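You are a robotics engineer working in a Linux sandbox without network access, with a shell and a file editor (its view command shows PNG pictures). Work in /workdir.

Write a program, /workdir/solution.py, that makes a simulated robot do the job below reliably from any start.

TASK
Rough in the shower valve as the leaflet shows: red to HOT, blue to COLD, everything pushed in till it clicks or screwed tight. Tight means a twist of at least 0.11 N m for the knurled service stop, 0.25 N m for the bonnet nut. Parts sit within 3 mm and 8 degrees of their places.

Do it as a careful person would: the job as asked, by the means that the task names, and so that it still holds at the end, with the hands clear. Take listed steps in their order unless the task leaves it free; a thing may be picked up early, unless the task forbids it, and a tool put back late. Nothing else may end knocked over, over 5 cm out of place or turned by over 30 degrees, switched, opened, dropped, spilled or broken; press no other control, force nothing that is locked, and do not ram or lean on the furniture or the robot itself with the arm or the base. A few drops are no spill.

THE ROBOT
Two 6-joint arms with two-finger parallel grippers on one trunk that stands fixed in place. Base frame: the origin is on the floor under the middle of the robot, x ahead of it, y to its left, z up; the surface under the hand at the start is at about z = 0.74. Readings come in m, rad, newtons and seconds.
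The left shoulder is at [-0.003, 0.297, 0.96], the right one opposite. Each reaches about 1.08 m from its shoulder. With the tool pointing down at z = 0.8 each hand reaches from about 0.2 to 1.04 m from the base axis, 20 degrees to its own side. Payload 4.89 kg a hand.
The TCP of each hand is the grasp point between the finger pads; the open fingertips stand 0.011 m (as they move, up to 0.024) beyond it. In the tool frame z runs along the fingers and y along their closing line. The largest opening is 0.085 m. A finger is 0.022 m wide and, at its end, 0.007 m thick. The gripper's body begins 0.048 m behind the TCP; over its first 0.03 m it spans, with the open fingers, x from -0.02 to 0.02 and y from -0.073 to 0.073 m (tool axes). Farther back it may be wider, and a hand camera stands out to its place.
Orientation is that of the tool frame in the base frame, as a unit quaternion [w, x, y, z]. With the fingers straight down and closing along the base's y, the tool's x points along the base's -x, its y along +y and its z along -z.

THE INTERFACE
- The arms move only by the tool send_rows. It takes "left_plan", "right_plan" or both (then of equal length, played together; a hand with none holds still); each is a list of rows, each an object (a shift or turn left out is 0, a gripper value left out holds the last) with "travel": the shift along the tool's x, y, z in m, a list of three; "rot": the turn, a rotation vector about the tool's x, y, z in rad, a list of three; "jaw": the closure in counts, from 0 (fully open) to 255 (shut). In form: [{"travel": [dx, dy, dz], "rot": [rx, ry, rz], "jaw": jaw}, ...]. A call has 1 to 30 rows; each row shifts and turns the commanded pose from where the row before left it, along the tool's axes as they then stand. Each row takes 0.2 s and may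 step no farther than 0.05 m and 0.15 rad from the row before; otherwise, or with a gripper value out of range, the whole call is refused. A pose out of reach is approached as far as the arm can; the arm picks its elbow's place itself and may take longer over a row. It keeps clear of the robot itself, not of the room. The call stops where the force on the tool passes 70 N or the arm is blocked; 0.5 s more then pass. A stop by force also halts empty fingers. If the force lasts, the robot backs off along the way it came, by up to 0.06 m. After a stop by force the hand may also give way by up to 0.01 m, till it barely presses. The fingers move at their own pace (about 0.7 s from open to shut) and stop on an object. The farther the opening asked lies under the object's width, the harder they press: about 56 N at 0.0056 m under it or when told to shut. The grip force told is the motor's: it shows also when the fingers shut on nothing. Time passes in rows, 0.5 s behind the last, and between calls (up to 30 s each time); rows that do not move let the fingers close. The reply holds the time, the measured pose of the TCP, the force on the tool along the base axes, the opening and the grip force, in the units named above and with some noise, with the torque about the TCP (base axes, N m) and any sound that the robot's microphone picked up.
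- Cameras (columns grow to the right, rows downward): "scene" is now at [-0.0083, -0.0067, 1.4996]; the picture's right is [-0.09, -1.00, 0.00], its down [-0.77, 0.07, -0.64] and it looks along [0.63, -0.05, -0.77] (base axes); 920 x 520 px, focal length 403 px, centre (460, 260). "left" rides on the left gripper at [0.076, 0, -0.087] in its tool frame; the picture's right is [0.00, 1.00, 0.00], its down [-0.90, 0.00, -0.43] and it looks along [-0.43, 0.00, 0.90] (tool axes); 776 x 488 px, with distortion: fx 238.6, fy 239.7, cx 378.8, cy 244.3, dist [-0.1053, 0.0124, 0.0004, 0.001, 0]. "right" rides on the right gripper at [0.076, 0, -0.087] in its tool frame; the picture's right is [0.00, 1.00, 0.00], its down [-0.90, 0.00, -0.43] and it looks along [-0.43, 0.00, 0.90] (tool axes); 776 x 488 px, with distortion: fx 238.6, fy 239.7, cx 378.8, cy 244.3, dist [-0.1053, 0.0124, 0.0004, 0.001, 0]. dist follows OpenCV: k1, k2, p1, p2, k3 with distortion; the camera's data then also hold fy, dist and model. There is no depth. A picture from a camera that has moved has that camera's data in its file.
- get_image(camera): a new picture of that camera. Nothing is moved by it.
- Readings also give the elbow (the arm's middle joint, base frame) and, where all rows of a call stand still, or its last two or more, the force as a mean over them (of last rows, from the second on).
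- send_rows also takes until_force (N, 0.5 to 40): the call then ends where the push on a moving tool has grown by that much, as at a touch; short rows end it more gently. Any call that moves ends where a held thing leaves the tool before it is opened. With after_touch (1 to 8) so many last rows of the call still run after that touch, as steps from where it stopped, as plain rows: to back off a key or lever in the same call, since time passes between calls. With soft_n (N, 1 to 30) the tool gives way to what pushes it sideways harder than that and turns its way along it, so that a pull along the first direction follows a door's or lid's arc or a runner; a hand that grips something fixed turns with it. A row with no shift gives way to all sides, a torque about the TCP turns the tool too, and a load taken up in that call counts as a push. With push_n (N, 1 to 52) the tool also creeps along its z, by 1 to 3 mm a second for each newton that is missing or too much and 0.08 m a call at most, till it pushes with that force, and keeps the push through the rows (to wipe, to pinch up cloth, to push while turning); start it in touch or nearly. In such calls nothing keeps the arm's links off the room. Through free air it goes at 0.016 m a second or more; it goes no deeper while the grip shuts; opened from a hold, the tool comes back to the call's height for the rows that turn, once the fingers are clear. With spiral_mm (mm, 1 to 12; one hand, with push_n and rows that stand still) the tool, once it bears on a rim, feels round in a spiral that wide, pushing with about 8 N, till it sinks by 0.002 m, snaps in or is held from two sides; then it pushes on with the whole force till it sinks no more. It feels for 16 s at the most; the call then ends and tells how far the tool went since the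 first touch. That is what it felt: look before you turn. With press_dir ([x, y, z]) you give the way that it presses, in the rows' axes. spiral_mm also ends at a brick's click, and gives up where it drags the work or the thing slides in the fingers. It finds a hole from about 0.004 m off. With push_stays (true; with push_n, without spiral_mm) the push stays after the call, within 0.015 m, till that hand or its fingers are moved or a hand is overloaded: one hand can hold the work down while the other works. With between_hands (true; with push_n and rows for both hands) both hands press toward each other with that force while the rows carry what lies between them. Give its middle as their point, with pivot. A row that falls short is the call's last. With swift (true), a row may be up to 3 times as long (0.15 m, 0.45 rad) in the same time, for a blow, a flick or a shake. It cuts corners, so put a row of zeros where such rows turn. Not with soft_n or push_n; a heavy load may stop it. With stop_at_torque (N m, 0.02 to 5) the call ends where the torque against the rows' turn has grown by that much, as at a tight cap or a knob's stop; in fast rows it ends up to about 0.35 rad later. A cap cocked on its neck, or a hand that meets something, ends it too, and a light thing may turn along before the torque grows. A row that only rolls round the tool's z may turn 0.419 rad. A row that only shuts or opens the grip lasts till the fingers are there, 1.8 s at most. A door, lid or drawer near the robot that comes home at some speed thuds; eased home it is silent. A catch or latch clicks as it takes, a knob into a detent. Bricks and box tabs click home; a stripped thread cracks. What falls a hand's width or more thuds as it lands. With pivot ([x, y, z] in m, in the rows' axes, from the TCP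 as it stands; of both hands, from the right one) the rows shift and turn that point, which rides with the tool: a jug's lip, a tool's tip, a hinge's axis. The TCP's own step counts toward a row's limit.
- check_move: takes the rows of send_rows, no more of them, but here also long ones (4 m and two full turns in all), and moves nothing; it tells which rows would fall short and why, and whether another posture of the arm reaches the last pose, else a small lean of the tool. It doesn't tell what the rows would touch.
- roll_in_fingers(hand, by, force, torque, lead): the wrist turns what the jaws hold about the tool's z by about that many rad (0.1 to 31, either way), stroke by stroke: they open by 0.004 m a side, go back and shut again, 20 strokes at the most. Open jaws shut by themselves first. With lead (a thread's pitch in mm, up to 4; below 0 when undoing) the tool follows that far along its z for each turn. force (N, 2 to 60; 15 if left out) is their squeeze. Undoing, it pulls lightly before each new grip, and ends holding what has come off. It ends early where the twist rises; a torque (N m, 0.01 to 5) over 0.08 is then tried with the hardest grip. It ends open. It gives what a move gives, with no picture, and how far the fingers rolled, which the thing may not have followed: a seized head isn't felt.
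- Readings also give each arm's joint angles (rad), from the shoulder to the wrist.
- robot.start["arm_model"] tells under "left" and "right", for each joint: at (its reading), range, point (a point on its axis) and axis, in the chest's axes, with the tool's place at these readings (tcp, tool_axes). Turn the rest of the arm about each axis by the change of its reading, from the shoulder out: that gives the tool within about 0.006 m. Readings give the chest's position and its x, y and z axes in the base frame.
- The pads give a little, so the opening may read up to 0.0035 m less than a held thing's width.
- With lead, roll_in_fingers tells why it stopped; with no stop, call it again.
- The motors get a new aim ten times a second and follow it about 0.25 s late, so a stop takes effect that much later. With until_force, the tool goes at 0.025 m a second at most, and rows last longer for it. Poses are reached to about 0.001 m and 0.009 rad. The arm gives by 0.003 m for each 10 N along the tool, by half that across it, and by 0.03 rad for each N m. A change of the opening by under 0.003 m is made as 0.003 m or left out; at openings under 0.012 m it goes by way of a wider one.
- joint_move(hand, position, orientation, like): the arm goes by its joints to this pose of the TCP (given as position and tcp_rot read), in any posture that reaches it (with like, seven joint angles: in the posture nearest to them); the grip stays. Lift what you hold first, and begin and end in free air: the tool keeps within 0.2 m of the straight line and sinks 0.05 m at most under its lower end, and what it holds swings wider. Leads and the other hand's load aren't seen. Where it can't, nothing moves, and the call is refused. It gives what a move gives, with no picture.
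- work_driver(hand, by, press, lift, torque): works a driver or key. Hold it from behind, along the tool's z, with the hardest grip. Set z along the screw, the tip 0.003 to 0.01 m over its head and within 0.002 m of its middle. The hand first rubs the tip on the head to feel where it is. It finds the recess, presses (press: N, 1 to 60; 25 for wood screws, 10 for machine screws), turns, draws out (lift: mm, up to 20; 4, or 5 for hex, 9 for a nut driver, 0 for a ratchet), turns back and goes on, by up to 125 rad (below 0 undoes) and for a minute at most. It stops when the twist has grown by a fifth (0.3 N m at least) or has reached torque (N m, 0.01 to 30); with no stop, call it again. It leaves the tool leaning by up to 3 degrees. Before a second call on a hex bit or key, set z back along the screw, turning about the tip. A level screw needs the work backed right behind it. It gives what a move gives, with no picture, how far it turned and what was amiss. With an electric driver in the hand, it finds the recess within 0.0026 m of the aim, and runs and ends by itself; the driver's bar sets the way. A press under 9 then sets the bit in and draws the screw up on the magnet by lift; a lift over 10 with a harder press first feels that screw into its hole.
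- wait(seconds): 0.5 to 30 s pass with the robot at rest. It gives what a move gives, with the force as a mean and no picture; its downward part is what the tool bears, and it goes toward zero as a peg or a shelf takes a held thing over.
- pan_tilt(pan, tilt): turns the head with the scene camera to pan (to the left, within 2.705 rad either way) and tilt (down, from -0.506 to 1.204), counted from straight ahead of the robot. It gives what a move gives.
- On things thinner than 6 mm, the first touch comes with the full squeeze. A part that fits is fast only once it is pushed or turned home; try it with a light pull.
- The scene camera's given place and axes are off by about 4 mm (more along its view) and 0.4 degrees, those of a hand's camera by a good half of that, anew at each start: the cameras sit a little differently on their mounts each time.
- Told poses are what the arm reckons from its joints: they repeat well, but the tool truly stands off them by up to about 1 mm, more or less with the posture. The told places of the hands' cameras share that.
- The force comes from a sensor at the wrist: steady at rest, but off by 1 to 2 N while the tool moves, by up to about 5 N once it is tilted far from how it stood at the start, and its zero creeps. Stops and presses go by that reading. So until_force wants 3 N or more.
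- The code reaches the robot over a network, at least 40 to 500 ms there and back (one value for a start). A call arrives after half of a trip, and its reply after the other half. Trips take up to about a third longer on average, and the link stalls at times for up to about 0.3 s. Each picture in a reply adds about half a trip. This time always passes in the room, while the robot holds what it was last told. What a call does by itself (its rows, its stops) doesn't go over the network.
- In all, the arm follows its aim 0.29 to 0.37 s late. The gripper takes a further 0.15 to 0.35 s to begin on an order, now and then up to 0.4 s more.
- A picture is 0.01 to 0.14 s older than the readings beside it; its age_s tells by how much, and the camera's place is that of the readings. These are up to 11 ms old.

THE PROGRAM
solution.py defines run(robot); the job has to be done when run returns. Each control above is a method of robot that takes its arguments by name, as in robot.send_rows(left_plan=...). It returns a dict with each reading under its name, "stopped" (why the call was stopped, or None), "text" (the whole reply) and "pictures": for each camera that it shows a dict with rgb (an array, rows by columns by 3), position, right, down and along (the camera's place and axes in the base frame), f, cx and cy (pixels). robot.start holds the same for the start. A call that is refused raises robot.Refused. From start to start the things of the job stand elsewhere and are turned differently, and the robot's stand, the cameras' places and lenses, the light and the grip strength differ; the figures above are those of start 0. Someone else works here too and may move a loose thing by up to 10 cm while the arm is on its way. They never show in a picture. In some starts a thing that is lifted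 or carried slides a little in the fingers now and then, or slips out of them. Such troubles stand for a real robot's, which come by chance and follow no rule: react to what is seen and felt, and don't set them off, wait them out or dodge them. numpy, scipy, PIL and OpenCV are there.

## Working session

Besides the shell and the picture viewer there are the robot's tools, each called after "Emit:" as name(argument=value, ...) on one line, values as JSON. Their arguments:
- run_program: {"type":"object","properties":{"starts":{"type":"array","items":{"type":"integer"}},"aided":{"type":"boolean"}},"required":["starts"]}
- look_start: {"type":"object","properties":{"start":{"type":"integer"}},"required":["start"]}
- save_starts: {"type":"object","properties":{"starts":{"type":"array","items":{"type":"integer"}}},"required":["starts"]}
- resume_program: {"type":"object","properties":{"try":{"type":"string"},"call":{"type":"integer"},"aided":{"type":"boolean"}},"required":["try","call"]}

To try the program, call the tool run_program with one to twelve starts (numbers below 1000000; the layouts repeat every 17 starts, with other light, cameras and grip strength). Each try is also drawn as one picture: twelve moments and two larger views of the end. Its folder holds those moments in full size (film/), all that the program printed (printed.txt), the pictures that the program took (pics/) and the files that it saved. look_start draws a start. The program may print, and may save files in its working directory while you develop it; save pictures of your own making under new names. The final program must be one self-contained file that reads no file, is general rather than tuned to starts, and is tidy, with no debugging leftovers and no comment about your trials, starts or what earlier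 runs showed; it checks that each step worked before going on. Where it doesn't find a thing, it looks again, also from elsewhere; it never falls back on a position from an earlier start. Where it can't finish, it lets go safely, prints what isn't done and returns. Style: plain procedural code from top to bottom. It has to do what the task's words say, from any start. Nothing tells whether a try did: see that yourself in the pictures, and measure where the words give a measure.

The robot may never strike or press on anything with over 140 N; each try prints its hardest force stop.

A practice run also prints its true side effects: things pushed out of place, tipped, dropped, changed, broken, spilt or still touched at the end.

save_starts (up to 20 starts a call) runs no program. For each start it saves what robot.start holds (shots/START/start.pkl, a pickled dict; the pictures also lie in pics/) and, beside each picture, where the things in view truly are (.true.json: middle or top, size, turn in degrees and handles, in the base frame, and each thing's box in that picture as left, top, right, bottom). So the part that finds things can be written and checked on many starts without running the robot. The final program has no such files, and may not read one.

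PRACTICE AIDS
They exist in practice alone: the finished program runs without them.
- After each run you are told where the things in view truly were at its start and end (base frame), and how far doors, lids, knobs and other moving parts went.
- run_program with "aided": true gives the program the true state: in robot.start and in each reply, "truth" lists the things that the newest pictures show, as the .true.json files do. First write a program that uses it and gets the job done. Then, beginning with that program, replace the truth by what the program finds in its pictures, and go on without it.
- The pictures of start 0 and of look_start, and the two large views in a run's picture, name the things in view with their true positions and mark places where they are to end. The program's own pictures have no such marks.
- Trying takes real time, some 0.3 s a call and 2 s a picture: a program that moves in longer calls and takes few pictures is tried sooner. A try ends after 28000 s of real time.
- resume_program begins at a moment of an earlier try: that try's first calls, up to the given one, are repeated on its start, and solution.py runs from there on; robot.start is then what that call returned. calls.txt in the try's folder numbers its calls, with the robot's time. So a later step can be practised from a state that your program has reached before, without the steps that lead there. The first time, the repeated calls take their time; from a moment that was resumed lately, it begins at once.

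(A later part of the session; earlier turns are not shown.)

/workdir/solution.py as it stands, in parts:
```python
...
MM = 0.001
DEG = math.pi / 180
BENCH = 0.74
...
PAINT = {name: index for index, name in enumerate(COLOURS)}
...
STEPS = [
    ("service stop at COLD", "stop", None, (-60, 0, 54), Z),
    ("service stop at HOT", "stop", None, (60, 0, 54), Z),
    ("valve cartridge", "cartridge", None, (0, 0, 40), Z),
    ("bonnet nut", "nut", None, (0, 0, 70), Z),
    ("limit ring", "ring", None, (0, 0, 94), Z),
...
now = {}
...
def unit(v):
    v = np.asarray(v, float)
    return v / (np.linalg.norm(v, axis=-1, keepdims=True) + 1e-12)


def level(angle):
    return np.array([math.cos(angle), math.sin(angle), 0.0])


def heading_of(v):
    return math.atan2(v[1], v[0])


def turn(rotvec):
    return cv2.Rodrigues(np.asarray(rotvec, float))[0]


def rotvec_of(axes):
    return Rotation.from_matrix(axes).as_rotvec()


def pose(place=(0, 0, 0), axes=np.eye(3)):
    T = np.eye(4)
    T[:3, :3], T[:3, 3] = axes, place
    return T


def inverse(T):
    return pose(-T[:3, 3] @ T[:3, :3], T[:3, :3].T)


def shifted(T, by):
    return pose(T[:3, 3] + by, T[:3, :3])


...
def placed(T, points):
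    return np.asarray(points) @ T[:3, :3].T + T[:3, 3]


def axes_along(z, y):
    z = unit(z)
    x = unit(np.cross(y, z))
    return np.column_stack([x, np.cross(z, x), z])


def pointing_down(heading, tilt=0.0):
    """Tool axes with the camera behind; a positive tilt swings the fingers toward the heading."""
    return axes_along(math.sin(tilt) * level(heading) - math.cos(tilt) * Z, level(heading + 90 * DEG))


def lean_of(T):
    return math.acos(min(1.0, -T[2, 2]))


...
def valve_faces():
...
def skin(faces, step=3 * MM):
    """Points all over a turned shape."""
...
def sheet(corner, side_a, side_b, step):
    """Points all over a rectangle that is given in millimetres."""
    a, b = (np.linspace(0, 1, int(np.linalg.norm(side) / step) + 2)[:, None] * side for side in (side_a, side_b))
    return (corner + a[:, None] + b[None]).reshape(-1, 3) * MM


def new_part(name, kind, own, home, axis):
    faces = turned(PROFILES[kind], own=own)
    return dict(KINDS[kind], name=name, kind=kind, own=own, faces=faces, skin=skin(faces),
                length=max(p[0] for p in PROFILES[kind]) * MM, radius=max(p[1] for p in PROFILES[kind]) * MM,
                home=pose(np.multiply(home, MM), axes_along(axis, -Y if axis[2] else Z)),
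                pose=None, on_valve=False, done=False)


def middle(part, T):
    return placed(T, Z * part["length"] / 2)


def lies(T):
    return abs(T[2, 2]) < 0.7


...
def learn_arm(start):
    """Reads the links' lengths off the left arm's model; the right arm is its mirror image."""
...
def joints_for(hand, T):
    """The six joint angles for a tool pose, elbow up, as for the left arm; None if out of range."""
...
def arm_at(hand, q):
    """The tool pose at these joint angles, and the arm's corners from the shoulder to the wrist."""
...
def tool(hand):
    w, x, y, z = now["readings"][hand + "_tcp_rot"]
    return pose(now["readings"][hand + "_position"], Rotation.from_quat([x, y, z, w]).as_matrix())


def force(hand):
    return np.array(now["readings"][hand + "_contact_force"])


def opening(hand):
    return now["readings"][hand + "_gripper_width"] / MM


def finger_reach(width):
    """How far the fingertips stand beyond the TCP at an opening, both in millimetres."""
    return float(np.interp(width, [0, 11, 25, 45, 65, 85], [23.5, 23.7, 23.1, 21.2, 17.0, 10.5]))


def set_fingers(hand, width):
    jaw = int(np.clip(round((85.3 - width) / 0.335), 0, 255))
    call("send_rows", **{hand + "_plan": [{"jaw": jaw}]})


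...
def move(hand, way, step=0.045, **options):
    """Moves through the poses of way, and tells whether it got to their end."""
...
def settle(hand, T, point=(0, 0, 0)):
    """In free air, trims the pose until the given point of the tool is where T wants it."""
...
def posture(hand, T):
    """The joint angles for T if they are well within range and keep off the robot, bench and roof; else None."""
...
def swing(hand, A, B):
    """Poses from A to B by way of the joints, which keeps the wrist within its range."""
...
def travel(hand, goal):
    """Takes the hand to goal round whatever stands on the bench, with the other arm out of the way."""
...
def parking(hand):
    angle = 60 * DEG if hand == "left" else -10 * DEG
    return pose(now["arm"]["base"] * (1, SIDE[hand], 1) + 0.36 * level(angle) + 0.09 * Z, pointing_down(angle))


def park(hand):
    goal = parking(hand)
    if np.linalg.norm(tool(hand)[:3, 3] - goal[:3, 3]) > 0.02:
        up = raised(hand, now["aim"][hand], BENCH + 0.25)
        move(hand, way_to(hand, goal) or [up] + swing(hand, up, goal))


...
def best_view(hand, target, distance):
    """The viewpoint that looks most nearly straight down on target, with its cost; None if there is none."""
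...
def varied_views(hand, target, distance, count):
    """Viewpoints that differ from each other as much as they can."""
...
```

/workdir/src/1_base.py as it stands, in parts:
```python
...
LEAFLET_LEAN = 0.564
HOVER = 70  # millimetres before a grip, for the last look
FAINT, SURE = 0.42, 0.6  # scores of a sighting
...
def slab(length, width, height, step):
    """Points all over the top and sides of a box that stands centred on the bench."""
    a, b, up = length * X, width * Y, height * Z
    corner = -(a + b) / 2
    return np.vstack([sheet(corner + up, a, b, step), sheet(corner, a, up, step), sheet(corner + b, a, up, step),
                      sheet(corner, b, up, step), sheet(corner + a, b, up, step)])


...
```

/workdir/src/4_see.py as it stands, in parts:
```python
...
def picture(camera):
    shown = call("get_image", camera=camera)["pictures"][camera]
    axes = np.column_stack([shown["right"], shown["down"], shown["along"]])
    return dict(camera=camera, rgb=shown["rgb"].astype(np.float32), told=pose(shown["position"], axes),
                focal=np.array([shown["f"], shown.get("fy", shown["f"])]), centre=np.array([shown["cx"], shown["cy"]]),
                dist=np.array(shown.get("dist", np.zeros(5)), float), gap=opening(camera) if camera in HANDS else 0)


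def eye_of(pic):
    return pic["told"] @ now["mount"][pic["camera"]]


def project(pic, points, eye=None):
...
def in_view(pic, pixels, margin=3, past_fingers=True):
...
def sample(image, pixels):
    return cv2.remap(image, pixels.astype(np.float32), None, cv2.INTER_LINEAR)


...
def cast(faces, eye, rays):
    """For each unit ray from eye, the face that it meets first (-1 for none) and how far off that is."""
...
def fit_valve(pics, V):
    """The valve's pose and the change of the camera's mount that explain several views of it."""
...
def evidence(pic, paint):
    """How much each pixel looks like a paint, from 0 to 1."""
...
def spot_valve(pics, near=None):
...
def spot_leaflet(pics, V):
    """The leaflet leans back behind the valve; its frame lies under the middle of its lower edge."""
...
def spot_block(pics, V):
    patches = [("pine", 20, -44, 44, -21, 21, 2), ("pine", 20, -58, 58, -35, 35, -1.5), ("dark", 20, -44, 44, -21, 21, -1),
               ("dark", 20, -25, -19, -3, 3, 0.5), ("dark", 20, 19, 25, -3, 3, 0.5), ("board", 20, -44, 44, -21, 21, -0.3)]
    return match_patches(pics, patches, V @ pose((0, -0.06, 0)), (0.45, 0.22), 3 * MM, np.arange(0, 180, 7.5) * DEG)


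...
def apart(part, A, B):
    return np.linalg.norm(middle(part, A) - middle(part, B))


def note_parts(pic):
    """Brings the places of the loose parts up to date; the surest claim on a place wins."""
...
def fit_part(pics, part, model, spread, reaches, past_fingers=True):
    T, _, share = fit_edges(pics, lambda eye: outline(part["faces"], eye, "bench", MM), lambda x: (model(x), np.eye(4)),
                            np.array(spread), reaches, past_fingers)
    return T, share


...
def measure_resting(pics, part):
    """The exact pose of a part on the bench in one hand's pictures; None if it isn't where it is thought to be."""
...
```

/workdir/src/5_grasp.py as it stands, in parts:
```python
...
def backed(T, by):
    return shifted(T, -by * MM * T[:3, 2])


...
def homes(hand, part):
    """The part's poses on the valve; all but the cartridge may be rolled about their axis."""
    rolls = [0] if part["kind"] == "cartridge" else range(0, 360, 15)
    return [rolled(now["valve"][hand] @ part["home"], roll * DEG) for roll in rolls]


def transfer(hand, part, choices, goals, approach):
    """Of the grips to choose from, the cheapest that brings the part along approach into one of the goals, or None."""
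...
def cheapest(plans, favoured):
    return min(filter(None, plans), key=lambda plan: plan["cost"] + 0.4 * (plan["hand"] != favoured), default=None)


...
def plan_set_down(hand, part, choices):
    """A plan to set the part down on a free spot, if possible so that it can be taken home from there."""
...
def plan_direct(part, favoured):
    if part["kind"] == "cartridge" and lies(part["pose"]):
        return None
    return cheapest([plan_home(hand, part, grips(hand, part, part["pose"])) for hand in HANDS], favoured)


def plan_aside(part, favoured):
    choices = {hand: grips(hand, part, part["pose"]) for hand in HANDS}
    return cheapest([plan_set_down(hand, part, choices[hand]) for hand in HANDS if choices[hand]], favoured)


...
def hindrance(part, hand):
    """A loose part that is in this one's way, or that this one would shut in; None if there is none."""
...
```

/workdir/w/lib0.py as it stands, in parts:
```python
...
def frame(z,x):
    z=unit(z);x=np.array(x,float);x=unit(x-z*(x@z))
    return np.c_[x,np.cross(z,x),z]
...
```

```bash
cd /workdir && cat >> src/4_see.py <<'EOF'


def measure_held(hand):
    """Looks at the part in the fingers, where it may have slid or swung; gives its pose in the tool's frame."""
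    part, grip = now["held"][hand]
    pads = pose(Z * (finger_reach(opening(hand)) - 5) * MM)
    W = tool(hand)
    T, share = fit_part([picture(hand)], part, lambda x: W @ pads @ pose(x[:3], turn(x[3:])) @ inverse(pads) @ grip,
                        (0.002, 0.0003, 0.002, 0.005, 0.05, 0.005), (10, 6, 4, 3, 2), past_fingers=False)
    return inverse(W) @ T, share


def shows_at(pic, part, T):
    """How much of the part's own paint shows where it should at T on the valve; None if that place is hidden."""
    eye = eye_of(pic)
    points = placed(T, part["skin"])
    rays, pixels = unit(points - eye[:3, 3]), project(pic, points)
    face, distance = cast(part["faces"], (inverse(T) @ eye)[:3, 3], rays @ T[:3, :3])
    shown = in_view(pic, pixels) & (face >= 0) & (part["faces"][face, 10] == PAINT[part["own"]])
    fitted = [(other["faces"], other["pose"]) for other in now["parts"] if other["on_valve"] and other is not part]
    for faces, at in fitted + [(valve_faces(), now["valve"][pic["camera"]])]:
        shown &= cast(faces, (inverse(at) @ eye)[:3, 3], rays @ at[:3, :3])[1] > distance
    return sample(evidence(pic, part["own"]), pixels[None, shown]).mean() if shown.mean() > 0.1 else None
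EOF
cat > src/6_work.py <<'EOF'


# ---------------------------------------------------------------- looking round

def begin(robot):
    now.update(robot=robot, readings=robot.start, snaps=0, held=dict.fromkeys(HANDS), things={}, valve={},
               mount=dict.fromkeys(("scene", *HANDS), np.eye(4)), parts=[new_part(*step) for step in STEPS])
    now["valve skin"] = np.vstack([skin(valve_faces()), slab(220, 140, 18, 3)])
    now["aim"] = {hand: tool(hand) for hand in HANDS}
    now["parked arm"] = {}
    learn_arm(robot.start)
    for hand in HANDS:
        corners = np.vstack([arm_at(hand, joints_for(hand, parking(hand)))[1], parking(hand)[:3, 3]])
        now["parked arm"][hand] = np.vstack([np.linspace(a, b, 5) for a, b in zip(corners, corners[1:])])
        up = shifted(tool(hand), Z * max(0, parking(hand)[2, 3] - tool(hand)[2, 3]))
        move(hand, [up] + swing(hand, up, parking(hand)))
        set_fingers(hand, 40)


def find_valve():
    """The head finds the valve roughly; a hand confirms it from above the leaflet's height and finds the leaflet."""
    for pan in (None, 0.0, 0.6, -0.6):
        now["valve"] = {}
        if pan is not None:
            call("pan_tilt", pan=pan, tilt=0.9)
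        score, V = spot_valve([picture("scene")])
        now["valve"] = dict.fromkeys(now["mount"], V)
        for x, hand in itertools.product((0, -0.15, 0.15) if score > 0.3 else (), HANDS):
            above = pose(placed(V, (x, 0.02, 0.32)), pointing_down(heading_of(-V[:3, 1]), 10 * DEG))
            if posture(hand, above) is not None:
                travel(hand, above)
                pic = picture(hand)
                (sure, closer), (seen, leaflet) = spot_valve([pic], V), spot_leaflet([pic], V)
                if sure > 0.45 and seen > SURE:
                    now["valve"] = dict.fromkeys(now["mount"], closer)
                    now["things"]["leaflet"] = leaflet, sheet((-225, 8, 0), 450 * X, 275 * (Z - LEAFLET_LEAN * Y), 10)
                    return
        for hand in HANDS:
            park(hand)
    raise RuntimeError("the valve and its leaflet were not found")


def measure_valve(hand):
    """Measures the valve as this arm reckons places, and with it how the hand's camera sits."""
    for distance in (0.17, 0.21):
        V, pics = now["valve"][hand], []
        for view in varied_views(hand, placed(V, 0.04 * Z), distance, 4):
            travel(hand, view)
            pics.append(picture(hand))
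        if not pics:
            return
        V, mount, share = fit_valve(pics, spot_valve(pics, V)[1])
        if share > 0.6:
            now["valve"][hand], now["mount"][hand] = V, mount
            return
    raise RuntimeError("the %s camera could not measure the valve" % hand)


def working_hand():
    return max(HANDS, key=lambda hand: np.linalg.norm(tool(hand)[:3, 3] - parking(hand)[:3, 3]))


def look_at(target, distance, favoured):
    """Takes a picture of a place with the hand that sees it best, and notes the parts in it."""
    views = [(view[0] + 0.5 * (hand != favoured), hand, view[1])
             for hand in HANDS for view in [best_view(hand, target, distance)] if view]
    if not views:
        return None
    _, hand, view = min(views, key=lambda view: view[0])
    travel(hand, view)
    pic = picture(hand)
    note_parts(pic)
    return pic


def survey():
    places = [(-0.33, -0.13), (-0.33, 0.11), (-0.11, 0.13), (-0.11, -0.13),
              (0.11, -0.13), (0.11, 0.13), (0.33, 0.11), (0.33, -0.13)]
    V = now["valve"]["left"]
    pics = [look_at(placed(V, (x, y, 0)), 0.27, working_hand()) for x, y in places]
    score, block = spot_block([pic for pic in pics if pic], V)
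    if score > 0.3:
        now["things"]["block"] = block, slab(92, 46, 20, 3)


def search(part):
    """Looks for a missing part all over the bench, beginning where it was last."""
    V = now["valve"]["left"]
    places = placed(V, [(x, y, 0) for x in np.linspace(-0.45, 0.45, 7) for y in (-0.15, 0.15)])
    last = part.get("last place", V[:3, 3]) * (1, 1, 0) + BENCH * Z
    for count, place in enumerate([last] + sorted(places, key=lambda place: np.linalg.norm(place - last))):
        look_at(place, 0.24, working_hand())
        if part["score"] > SURE:
            return
        part["tumbled"] |= count > 1
    if part["pose"] is None:
        raise RuntimeError("it is nowhere to be seen")


# ---------------------------------------------------------------- handling a part

def look_closely(part, favoured):
    """Measures a loose part from near by, after looking for it if need be; gives the picture."""
    for _ in range(5):
        if part["pose"] is None:
            search(part)
        part["last place"] = middle(part, part["pose"])
        pic = look_at(part["last place"], 0.16, favoured)
        if pic is None:
            part["pose"], part["score"] = None, 0
        elif part["pose"] is not None and np.linalg.norm(middle(part, part["pose"]) - part["last place"]) < 0.03:
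            part["pose"] = measure_resting([pic], part)
            if part["pose"] is not None:
                return pic
    raise RuntimeError("it could not be made out from near by")


def let_go(hand, width):
    now["held"][hand] = None
    set_fingers(hand, width)
    move(hand, [backed(now["aim"][hand], 50)], 0.012)


def still_held(hand, plan):
    if abs(opening(hand) - plan["shut"]) > 2.5:
        raise RuntimeError("it is not in the fingers as it should be")


def pick_up(part, plan, pic):
    """Grips the part as planned after a last look, and lifts it."""
    hand = plan["hand"]
    set_fingers(hand, plan["open"])
    travel(hand, backed(plan["tool"], HOVER))
    last_look = picture(hand)
    T = measure_resting([pic, last_look] if pic["camera"] == hand else [last_look], part)
    if T is None or apart(part, T, part["pose"]) > 4 * MM:
        note_parts(last_look)
        raise RuntimeError("it is no longer where it was")
    W = T @ inverse(plan["grip"])
    move(hand, [backed(W, HOVER - 15)])
    settle(hand, backed(W, HOVER - 15), Z * HOVER * MM)
    if not move(hand, [W], 4 * MM, until_force=7):
        if np.linalg.norm(tool(hand)[:3, 3] - W[:3, 3]) > 2.5 * MM:
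            let_go(hand, plan["open"])
            raise RuntimeError("the fingers met something on their way down")
        move(hand, [shifted(tool(hand), MM * Z)])
    set_fingers(hand, 0)
    grip = inverse(tool(hand)) @ T
    now["held"][hand] = part, shifted(plan["grip"], (grip - plan["grip"])[:3, 3] * (1, 0, 1))
    still_held(hand, plan)
    move(hand, [shifted(now["aim"][hand], 0.04 * Z)], 0.01)
    still_held(hand, plan)


def set_down(part, plan):
    hand = plan["hand"]
    W = plan["goal"] @ inverse(now["held"][hand][1])
    travel(hand, shifted(W, 0.03 * Z))
    still_held(hand, plan)
    move(hand, [shifted(W, 0.012 * Z)], 0.01)
    move(hand, [shifted(W, -2 * MM * Z)], 1.5 * MM, until_force=3)
    still_held(hand, plan)
    part["pose"] = plan["goal"]
    let_go(hand, plan["open"])


def gap_to(hand, grip, home):
    """How many millimetres a part that sits so in the tool still has to go."""
    return (tool(hand) @ grip - home)[:3, 3] @ home[:3, 2] / MM


def short_of(home, grip, gap):
    """The tool's pose when the part is gap millimetres from home."""
    return shifted(home, gap * MM * home[:3, 2]) @ inverse(grip)


def push(hand, grip, home, idle, newtons, snaps):
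    """Pushes toward home bit by bit: till one more snap is heard, the force is reached or the part slides.

    Then it eases off. Gives the greatest force.
    """
    out, most = home[:3, 2], 0
    for _ in range(40):
        load = (force(hand) - idle) @ out
        most = max(most, load)
        if load > newtons or gap_to(hand, grip, home) < -3 or (now["snaps"] > snaps and load > 8):
            break
        if not move(hand, [shifted(now["aim"][hand], -np.clip((newtons - load) / 7, 1.5, 5) * MM * out)], 2 * MM):
            break
    ease = ((force(hand) - idle) @ out - 4) / max(1, (force(hand) - idle) @ out)
    if ease > 0.3:
        move(hand, [shifted(now["aim"][hand], ease * ((tool(hand) - now["aim"][hand])[:3, 3] @ out) * out)], 4 * MM)
    return most


def put_on(part, plan):
    """Brings the held part to the valve, feels it in, pushes it as far as the grip allows and lets go."""
    hand, home = plan["hand"], plan["goal"]
    travel(hand, short_of(home, now["held"][hand][1], part["free"] + 12))
    still_held(hand, plan)
    measure_held(hand)
    grip = now["held"][hand][1]
    move(hand, [short_of(home, grip, part["free"] + 5)], 4 * MM)
    settle(hand, short_of(home, grip, part["free"] + 5), grip[:3, 3])
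    idle, snaps = force(hand), now["snaps"]
    move(hand, [short_of(home, grip, -1)], 2 * MM, until_force=5)
    if gap_to(hand, grip, home) > part["entered"]:
        call("send_rows", **{hand + "_plan": [{}] * 3}, push_n=12, spiral_mm=5,
             press_dir=(-home[:3, 2] @ tool(hand)[:3, :3]).tolist())
        now["aim"][hand] = tool(hand)
    still_held(hand, plan)
    if gap_to(hand, grip, home) > part["entered"]:
        move(hand, [short_of(home, grip, part["free"] + 12)], 5 * MM)
        raise RuntimeError("it would not go in")
    if not part["twist"]:
        push(hand, grip, home, idle, 46, snaps)
    part.update(on_valve=True, pose=home, snapped=now["snaps"] > snaps)
    let_go(hand, plan["open"])


def reach_for(part, grips_on_it, width, clear):
    """Takes an empty hand to clear millimetres before a part on the valve; gives the hand, its grip and the home."""
    hand = working_hand()
    choices = [dict(cost=0, grip=grip, open=width) for grip in grips_on_it]
    plan = cheapest([transfer(h, part, [dict(choice, hand=h) for choice in choices], homes(h, part),
                              part["pose"][:3, 2] * clear * MM) for h in HANDS], hand)
    if plan is None:
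        raise RuntimeError("no hand can get at it on the valve")
    hand, before = plan["hand"], short_of(plan["goal"], plan["grip"], clear)
    set_fingers(hand, width)
    travel(hand, before)
    settle(hand, before)
    return hand, plan["grip"], plan["goal"]


def press_end(part, newtons):
    """Presses on the part's far end with the fingertips; gives how many millimetres it then is from home."""
    tip, top = finger_reach(part["straddle"]), part["top"]
    if lies(part["pose"]):
        touches = [pose(np.array([way * (11 + top), 0, tip - 6]) * MM, axes_along(-way * X, -Z)) for way in (1, -1)]
    else:
        touches = [pose((tip + top) * MM * Z, axes_along(-Z, level(roll * DEG))) for roll in range(0, 360, 90)]
    clear = min(part["free"], part["entered"] + 6) + 6
    hand, grip, home = reach_for(part, touches, part["straddle"], clear)
    idle = force(hand)
    move(hand, [short_of(home, grip, -3)], 2.5 * MM, until_force=5)
    push(hand, grip, home, idle, newtons, math.inf)
    gap = gap_to(hand, grip, home)
    move(hand, [short_of(home, grip, clear)], 0.01)
    return gap


def screw_down(part):
    """Turns a part that sits on its thread till it is tight; tells whether the twist rose as asked."""
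    grip = pose((finger_reach(part["width"]) + part["bare"]) * MM * Z, axes_along(-Z, Y))
    hand, grip, home = reach_for(part, [grip], part["width"] + 13, 30)
    tight = False
    if move(hand, [short_of(home, grip, 5)], 4 * MM, until_force=7):
        for _ in range(3):
            reply = call("roll_in_fingers", hand=hand, by=24, force=20, torque=part["twist"], lead=1.5)
            now["aim"][hand] = tool(hand)
            tight = "torque asked for" in reply["text"]
            if tight or gap_to(hand, grip, home) < -1.5:
                break
    let_go(hand, part["width"] + 13)
    return tight


def is_there(part):
    """Whether a look from above shows the part on the valve."""
    pic = look_at(middle(part, part["pose"]), 0.2, working_hand())
    seen = pic and shows_at(pic, part, now["valve"][pic["camera"]] @ part["home"])
    return seen is None or seen > 0.35


def make_fast(part):
    """Screws or presses a part that has been put on, and checks that it is home."""
    if not is_there(part):
        part.update({"on_valve": False, "tumbled": True, "last place": middle(part, part["pose"]), "pose": None, "score": 0})
        raise RuntimeError("it did not stay on the valve")
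    if part["twist"] and not screw_down(part):
        raise RuntimeError("it did not come tight")
    if not part["snapped"] and abs(press_end(part, 5 if part["twist"] else 52)) > 2.2:
        raise RuntimeError("it is not home")
    part["done"] = True


def advance(part):
    """Does the next thing that brings a loose part nearer to its place."""
    pic = look_closely(part, working_hand())
    moving = hindrance(part, pic["camera"]) or part
    if moving is not part:
        pic = look_closely(moving, working_hand())
    plan = (moving is part and plan_direct(part, pic["camera"])) or plan_aside(moving, pic["camera"])
    if not plan:
        raise RuntimeError("there is no room to grip the " + moving["name"])
    pick_up(moving, plan, pic)
    if plan["home"]:
        put_on(moving, plan)
    else:
        set_down(moving, plan)


def empty_hands():
    """Notes a part that has left the fingers as lost; one that is still held is set down on the bench."""
    for hand in HANDS:
        if now["held"][hand] is None:
            continue
        part, grip = now["held"][hand]
        width = opening(hand)
        plan = width > 5 and plan_set_down(hand, part, [dict(cost=0, hand=hand, grip=grip, shut=width, open=width + 10)])
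        if plan:
            set_down(part, plan)
        else:
            part.update({"tumbled": True, "last place": middle(part, tool(hand) @ grip), "pose": None, "score": 0})
            let_go(hand, max(30, width + 10))


def do_step(part):
    troubles = 0
    for _ in range(30):
        try:
            empty_hands()
            if part["on_valve"]:
                make_fast(part)
                return
            advance(part)
        except (RuntimeError, now["robot"].Refused) as trouble:
            print("%s: %s" % (part["name"], trouble))
            troubles += 1
            if troubles > 7:
                break
    raise RuntimeError("the %s could not be fitted" % part["name"])


def run(robot):
    try:
        begin(robot)
        find_valve()
        for hand in HANDS:
            measure_valve(hand)
        survey()
        for part in now["parts"]:
            do_step(part)
    except (RuntimeError, robot.Refused) as trouble:
        print("Stopped:", trouble)
    try:
        empty_hands()
        for hand in HANDS:
            park(hand)
    except (RuntimeError, robot.Refused) as trouble:
        print("The hands could not be put away:", trouble)
    undone = [part["name"] for part in now["parts"] if not part["done"]]
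    print("Not done: " + ", ".join(undone) if undone else "The valve is roughed in.")
EOF
cat > w/dev_log.py <<'EOF'

import pickle,time,builtins,traceback
np.set_printoptions(suppress=True,precision=1,linewidth=200)
DEV=dict(n=0,truth=None,held=[])
def log(*a):
    with open('log.txt','a') as f: builtins.print('#%d'%DEV['n'],*a,file=f)
def print(*a): log('PRINT',*a);builtins.print(*a)
_call=call
def call(control,**a):
    DEV['n']+=1
    r=_call(control,**a)
    if control=='get_image': DEV['truth']=r.get('truth');DEV['raw']=r['pictures'][a['camera']]
    odd=[l for l in r['text'].splitlines() if not l.startswith(('left_','right_','time_s','chest','head pan')) and 'joints allow' not in l and l.strip()]
    if odd and control!='get_image': log('   ',control,' | '.join(odd)[:300])
    return r
def _wrap(name,show):
    f=globals()[name]
    def g(*a,**k):
        r=f(*a,**k)
        s=show(r,*a,**k)
        if s is not None: log(name,*s)
        return r
    globals()[name]=g
def _truth(part,near):
    ts=[t for t in DEV['truth'] or [] if (part['name'] if part['kind']!='stop' else 'stop') in t['name']]
    return min(ts,key=lambda t:np.linalg.norm(t['centre']-near)) if ts else None
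def _held(r,hand):
    part,grip=now['held'][hand];g=r[0];W=tool(hand);t=_truth(part,W[:3,3])
    DEV['held'].append(dict(raw=dict(DEV['raw'],rgb=cv2.imencode('.png',DEV['raw']['rgb'])[1]),name=part['name'],grip=grip,tool=W,hand=hand,truth=t,mount=now['mount'][hand],V=now['valve'][hand],w=opening(hand),n=DEV['n']))
    return 'mid',(middle(part,g)-middle(part,grip))/MM,'rot',rotvec_of(g[:3,:3]@grip[:3,:3].T)/DEG,'tip',(inverse(grip)@g)[:3,3]/MM,round(r[1],2),'true',t and ((placed(inverse(W),t['centre'])-middle(part,grip))/MM,t.get('tilt'))
def _there(r,pic,part,T):
    t=_truth(part,middle(part,T));return part['name'],r and round(float(r),2),t and (placed(inverse(T),t['centre'])/MM-Z*part['length']/2/MM,t.get('tilt'),t['yaw'])
_wrap('measure_held',_held);_wrap('shows_at',_there)
for _n in('spot_valve','spot_leaflet','spot_block'): _wrap(_n,lambda r,*a:(round(float(r[0]),2),r[1][:2,3]/MM,round(heading_of(r[1][:,0])/DEG)))
_wrap('fit_valve',lambda r,*a:(r[0][:3,3]/MM,r[1][:3,3]/MM,round(r[2],2)))
_wrap('push',lambda r,hand,grip,home,idle,n,s:(round(r),'gap',round(gap_to(hand,grip,home),1),'F',(force(hand)-idle)@home[:3,:3]))
_wrap('press_end',lambda r,*a:(round(r,1),));_wrap('screw_down',lambda r,*a:(r,))
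_wrap('look_closely',lambda r,part,f:(part['name'],r['camera'],round(part['score'],2),middle(part,part['pose'])/MM,round(part['pose'][2,2])))
_wrap('pick_up',lambda r,part,p,pic:(p['hand'],'home' if p['home'] else 'ASIDE','cost %.1f lean %d w %.1f/%.1f F %d'%(p['cost'],lean_of(p['tool'])/DEG,p['shut'],opening(p['hand']),now['readings'][p['hand']+'_grasp_force'])))
_wrap('search',lambda r,part:(part['name'],round(part['score'],2)))
_wrap('do_step',lambda r,part:('DONE',part['name'],round(now['readings']['time_s']),'cpu',round(time.process_time())))
_run=run
def run(robot):
    try: _run(robot)
    except Exception: log(traceback.format_exc());raise
    finally: pickle.dump(DEV['held'],open('held.pkl','wb'))
EOF
cat > mk.sh <<'EOF'
cd /workdir; cat src/*.py w/dev_log.py > solution.py
EOF
sh mk.sh; python -c "import solution"
```

```text
(no output)
```

Emit:
run_program(starts=[18,25], aided=true)

```text
start 18: the program ran to its end; ended at 357 s after 95 calls; force stops 0; side effects: none; picture: runs/014_start18/film.png
truly, at the start (base frame, m): valve cartridge middle [0.56, -0.169, 0.78], turned -30.0 degrees; red supply tail middle [0.77, 0.118, 0.748], turned 164.0 degrees; red test cap middle [0.818, 0.245, 0.752], turned 154.0 degrees; knurled service stop middle [0.888, 0.0, 0.751], turned -13.0 degrees; blue supply tail middle [0.478, -0.074, 0.748], turned -36.0 degrees; blue test cap middle [0.423, -0.193, 0.752], turned -46.0 degrees; knurled service stop middle [0.48, -0.227, 0.751], turned 141.0 degrees; copper riser middle [0.659, -0.392, 0.748], turned 70.0 degrees; blanking plug middle [0.546, -0.001, 0.752], turned -108.0 degrees; bonnet nut middle [0.81, 0.037, 0.748], turned -66.0 degrees; limit ring middle [0.827, -0.123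, 0.748], turned 18.0 degrees; plaster guard middle [0.933, 0.123, 0.768], turned -126.0 degrees; drilled block middle [0.633, -0.265, 0.75], turned -135.0 degrees
truly, at the end (base frame, m): valve cartridge middle [0.56, -0.169, 0.78], turned -30.0 degrees; red supply tail middle [0.77, 0.118, 0.748], turned 164.0 degrees; red test cap middle [0.818, 0.245, 0.752], turned 154.0 degrees; knurled service stop middle [0.888, 0.0, 0.751], turned -13.0 degrees; blue supply tail middle [0.478, -0.074, 0.748], turned -36.0 degrees; blue test cap middle [0.423, -0.193, 0.752], turned -46.0 degrees; knurled service stop middle [0.48, -0.227, 0.751], turned 141.0 degrees; copper riser middle [0.659, -0.392, 0.748], turned 70.0 degrees; blanking plug middle [0.546, -0.001, 0.752], turned -108.0 degrees; bonnet nut middle [0.81, 0.037, 0.748], turned -66.0 degrees; limit ring middle [0.827, -0.123, 0.748], turned 18.0 degrees; plaster guard middle [0.933, 0.123, 0.768], turned -126.0 degrees; drilled block middle [0.633, -0.265, 0.75], turned -135.0 degrees
Stopped: the valve and its leaflet were not found
Not done: service stop at COLD, service stop at HOT, valve cartridge, bonnet nut, limit ring, red supply tail, blue supply tail, blue test cap, red test cap, blanking plug, copper riser, plaster guard

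start 25: the program ran to its end; ended at 310 s after 74 calls; force stops 0; side effects: none; picture: runs/014_start25/film.png
truly, at the start (base frame, m): valve cartridge middle [0.879, 0.41, 0.78], turned 77.0 degrees; red supply tail middle [0.856, 0.299, 0.748], turned 108.0 degrees; red test cap middle [0.725, 0.394, 0.752], turned 96.0 degrees; knurled service stop middle [0.576, 0.206, 0.751], turned -123.0 degrees; blue supply tail middle [0.435, 0.019, 0.748], turned -45.0 degrees; blue test cap middle [0.368, 0.021, 0.752], turned -22.0 degrees; knurled service stop middle [0.541, 0.039, 0.751], turned 21.0 degrees; copper riser middle [0.517, -0.195, 0.748], turned 76.0 degrees; blanking plug middle [0.523, 0.148, 0.752], turned -135.0 degrees; bonnet nut middle [0.767, 0.059, 0.748], turned -123.0 degrees; limit ring middle [0.7, 0.032, 0.748], turned -167.0 degrees; plaster guard middle [0.976, 0.158, 0.768], turned 21.0 degrees; drilled block middle [0.598, -0.088, 0.75], turned -135.0 degrees; leaflet middle [0.82, -0.123, 0.873], turned -134.0 degrees
truly, at the end (base frame, m): valve cartridge middle [0.879, 0.41, 0.78], turned 77.0 degrees; red supply tail middle [0.856, 0.299, 0.748], turned 108.0 degrees; red test cap middle [0.725, 0.394, 0.752], turned 96.0 degrees; knurled service stop middle [0.576, 0.206, 0.751], turned -123.0 degrees; blue supply tail middle [0.435, 0.019, 0.748], turned -45.0 degrees; blue test cap middle [0.368, 0.021, 0.752], turned -22.0 degrees; knurled service stop middle [0.541, 0.039, 0.751], turned 21.0 degrees; copper riser middle [0.517, -0.195, 0.748], turned 76.0 degrees; blanking plug middle [0.523, 0.148, 0.752], turned -135.0 degrees; bonnet nut middle [0.767, 0.059, 0.748], turned -123.0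 degrees; limit ring middle [0.7, 0.032, 0.748], turned -167.0 degrees; plaster guard middle [0.976, 0.158, 0.768], turned 21.0 degrees
Stopped: the valve and its leaflet were not found
Not done: service stop at COLD, service stop at HOT, valve cartridge, bonnet nut, limit ring, red supply tail, blue supply tail, blue test cap, red test cap, blanking plug, copper riser, plaster guard
```

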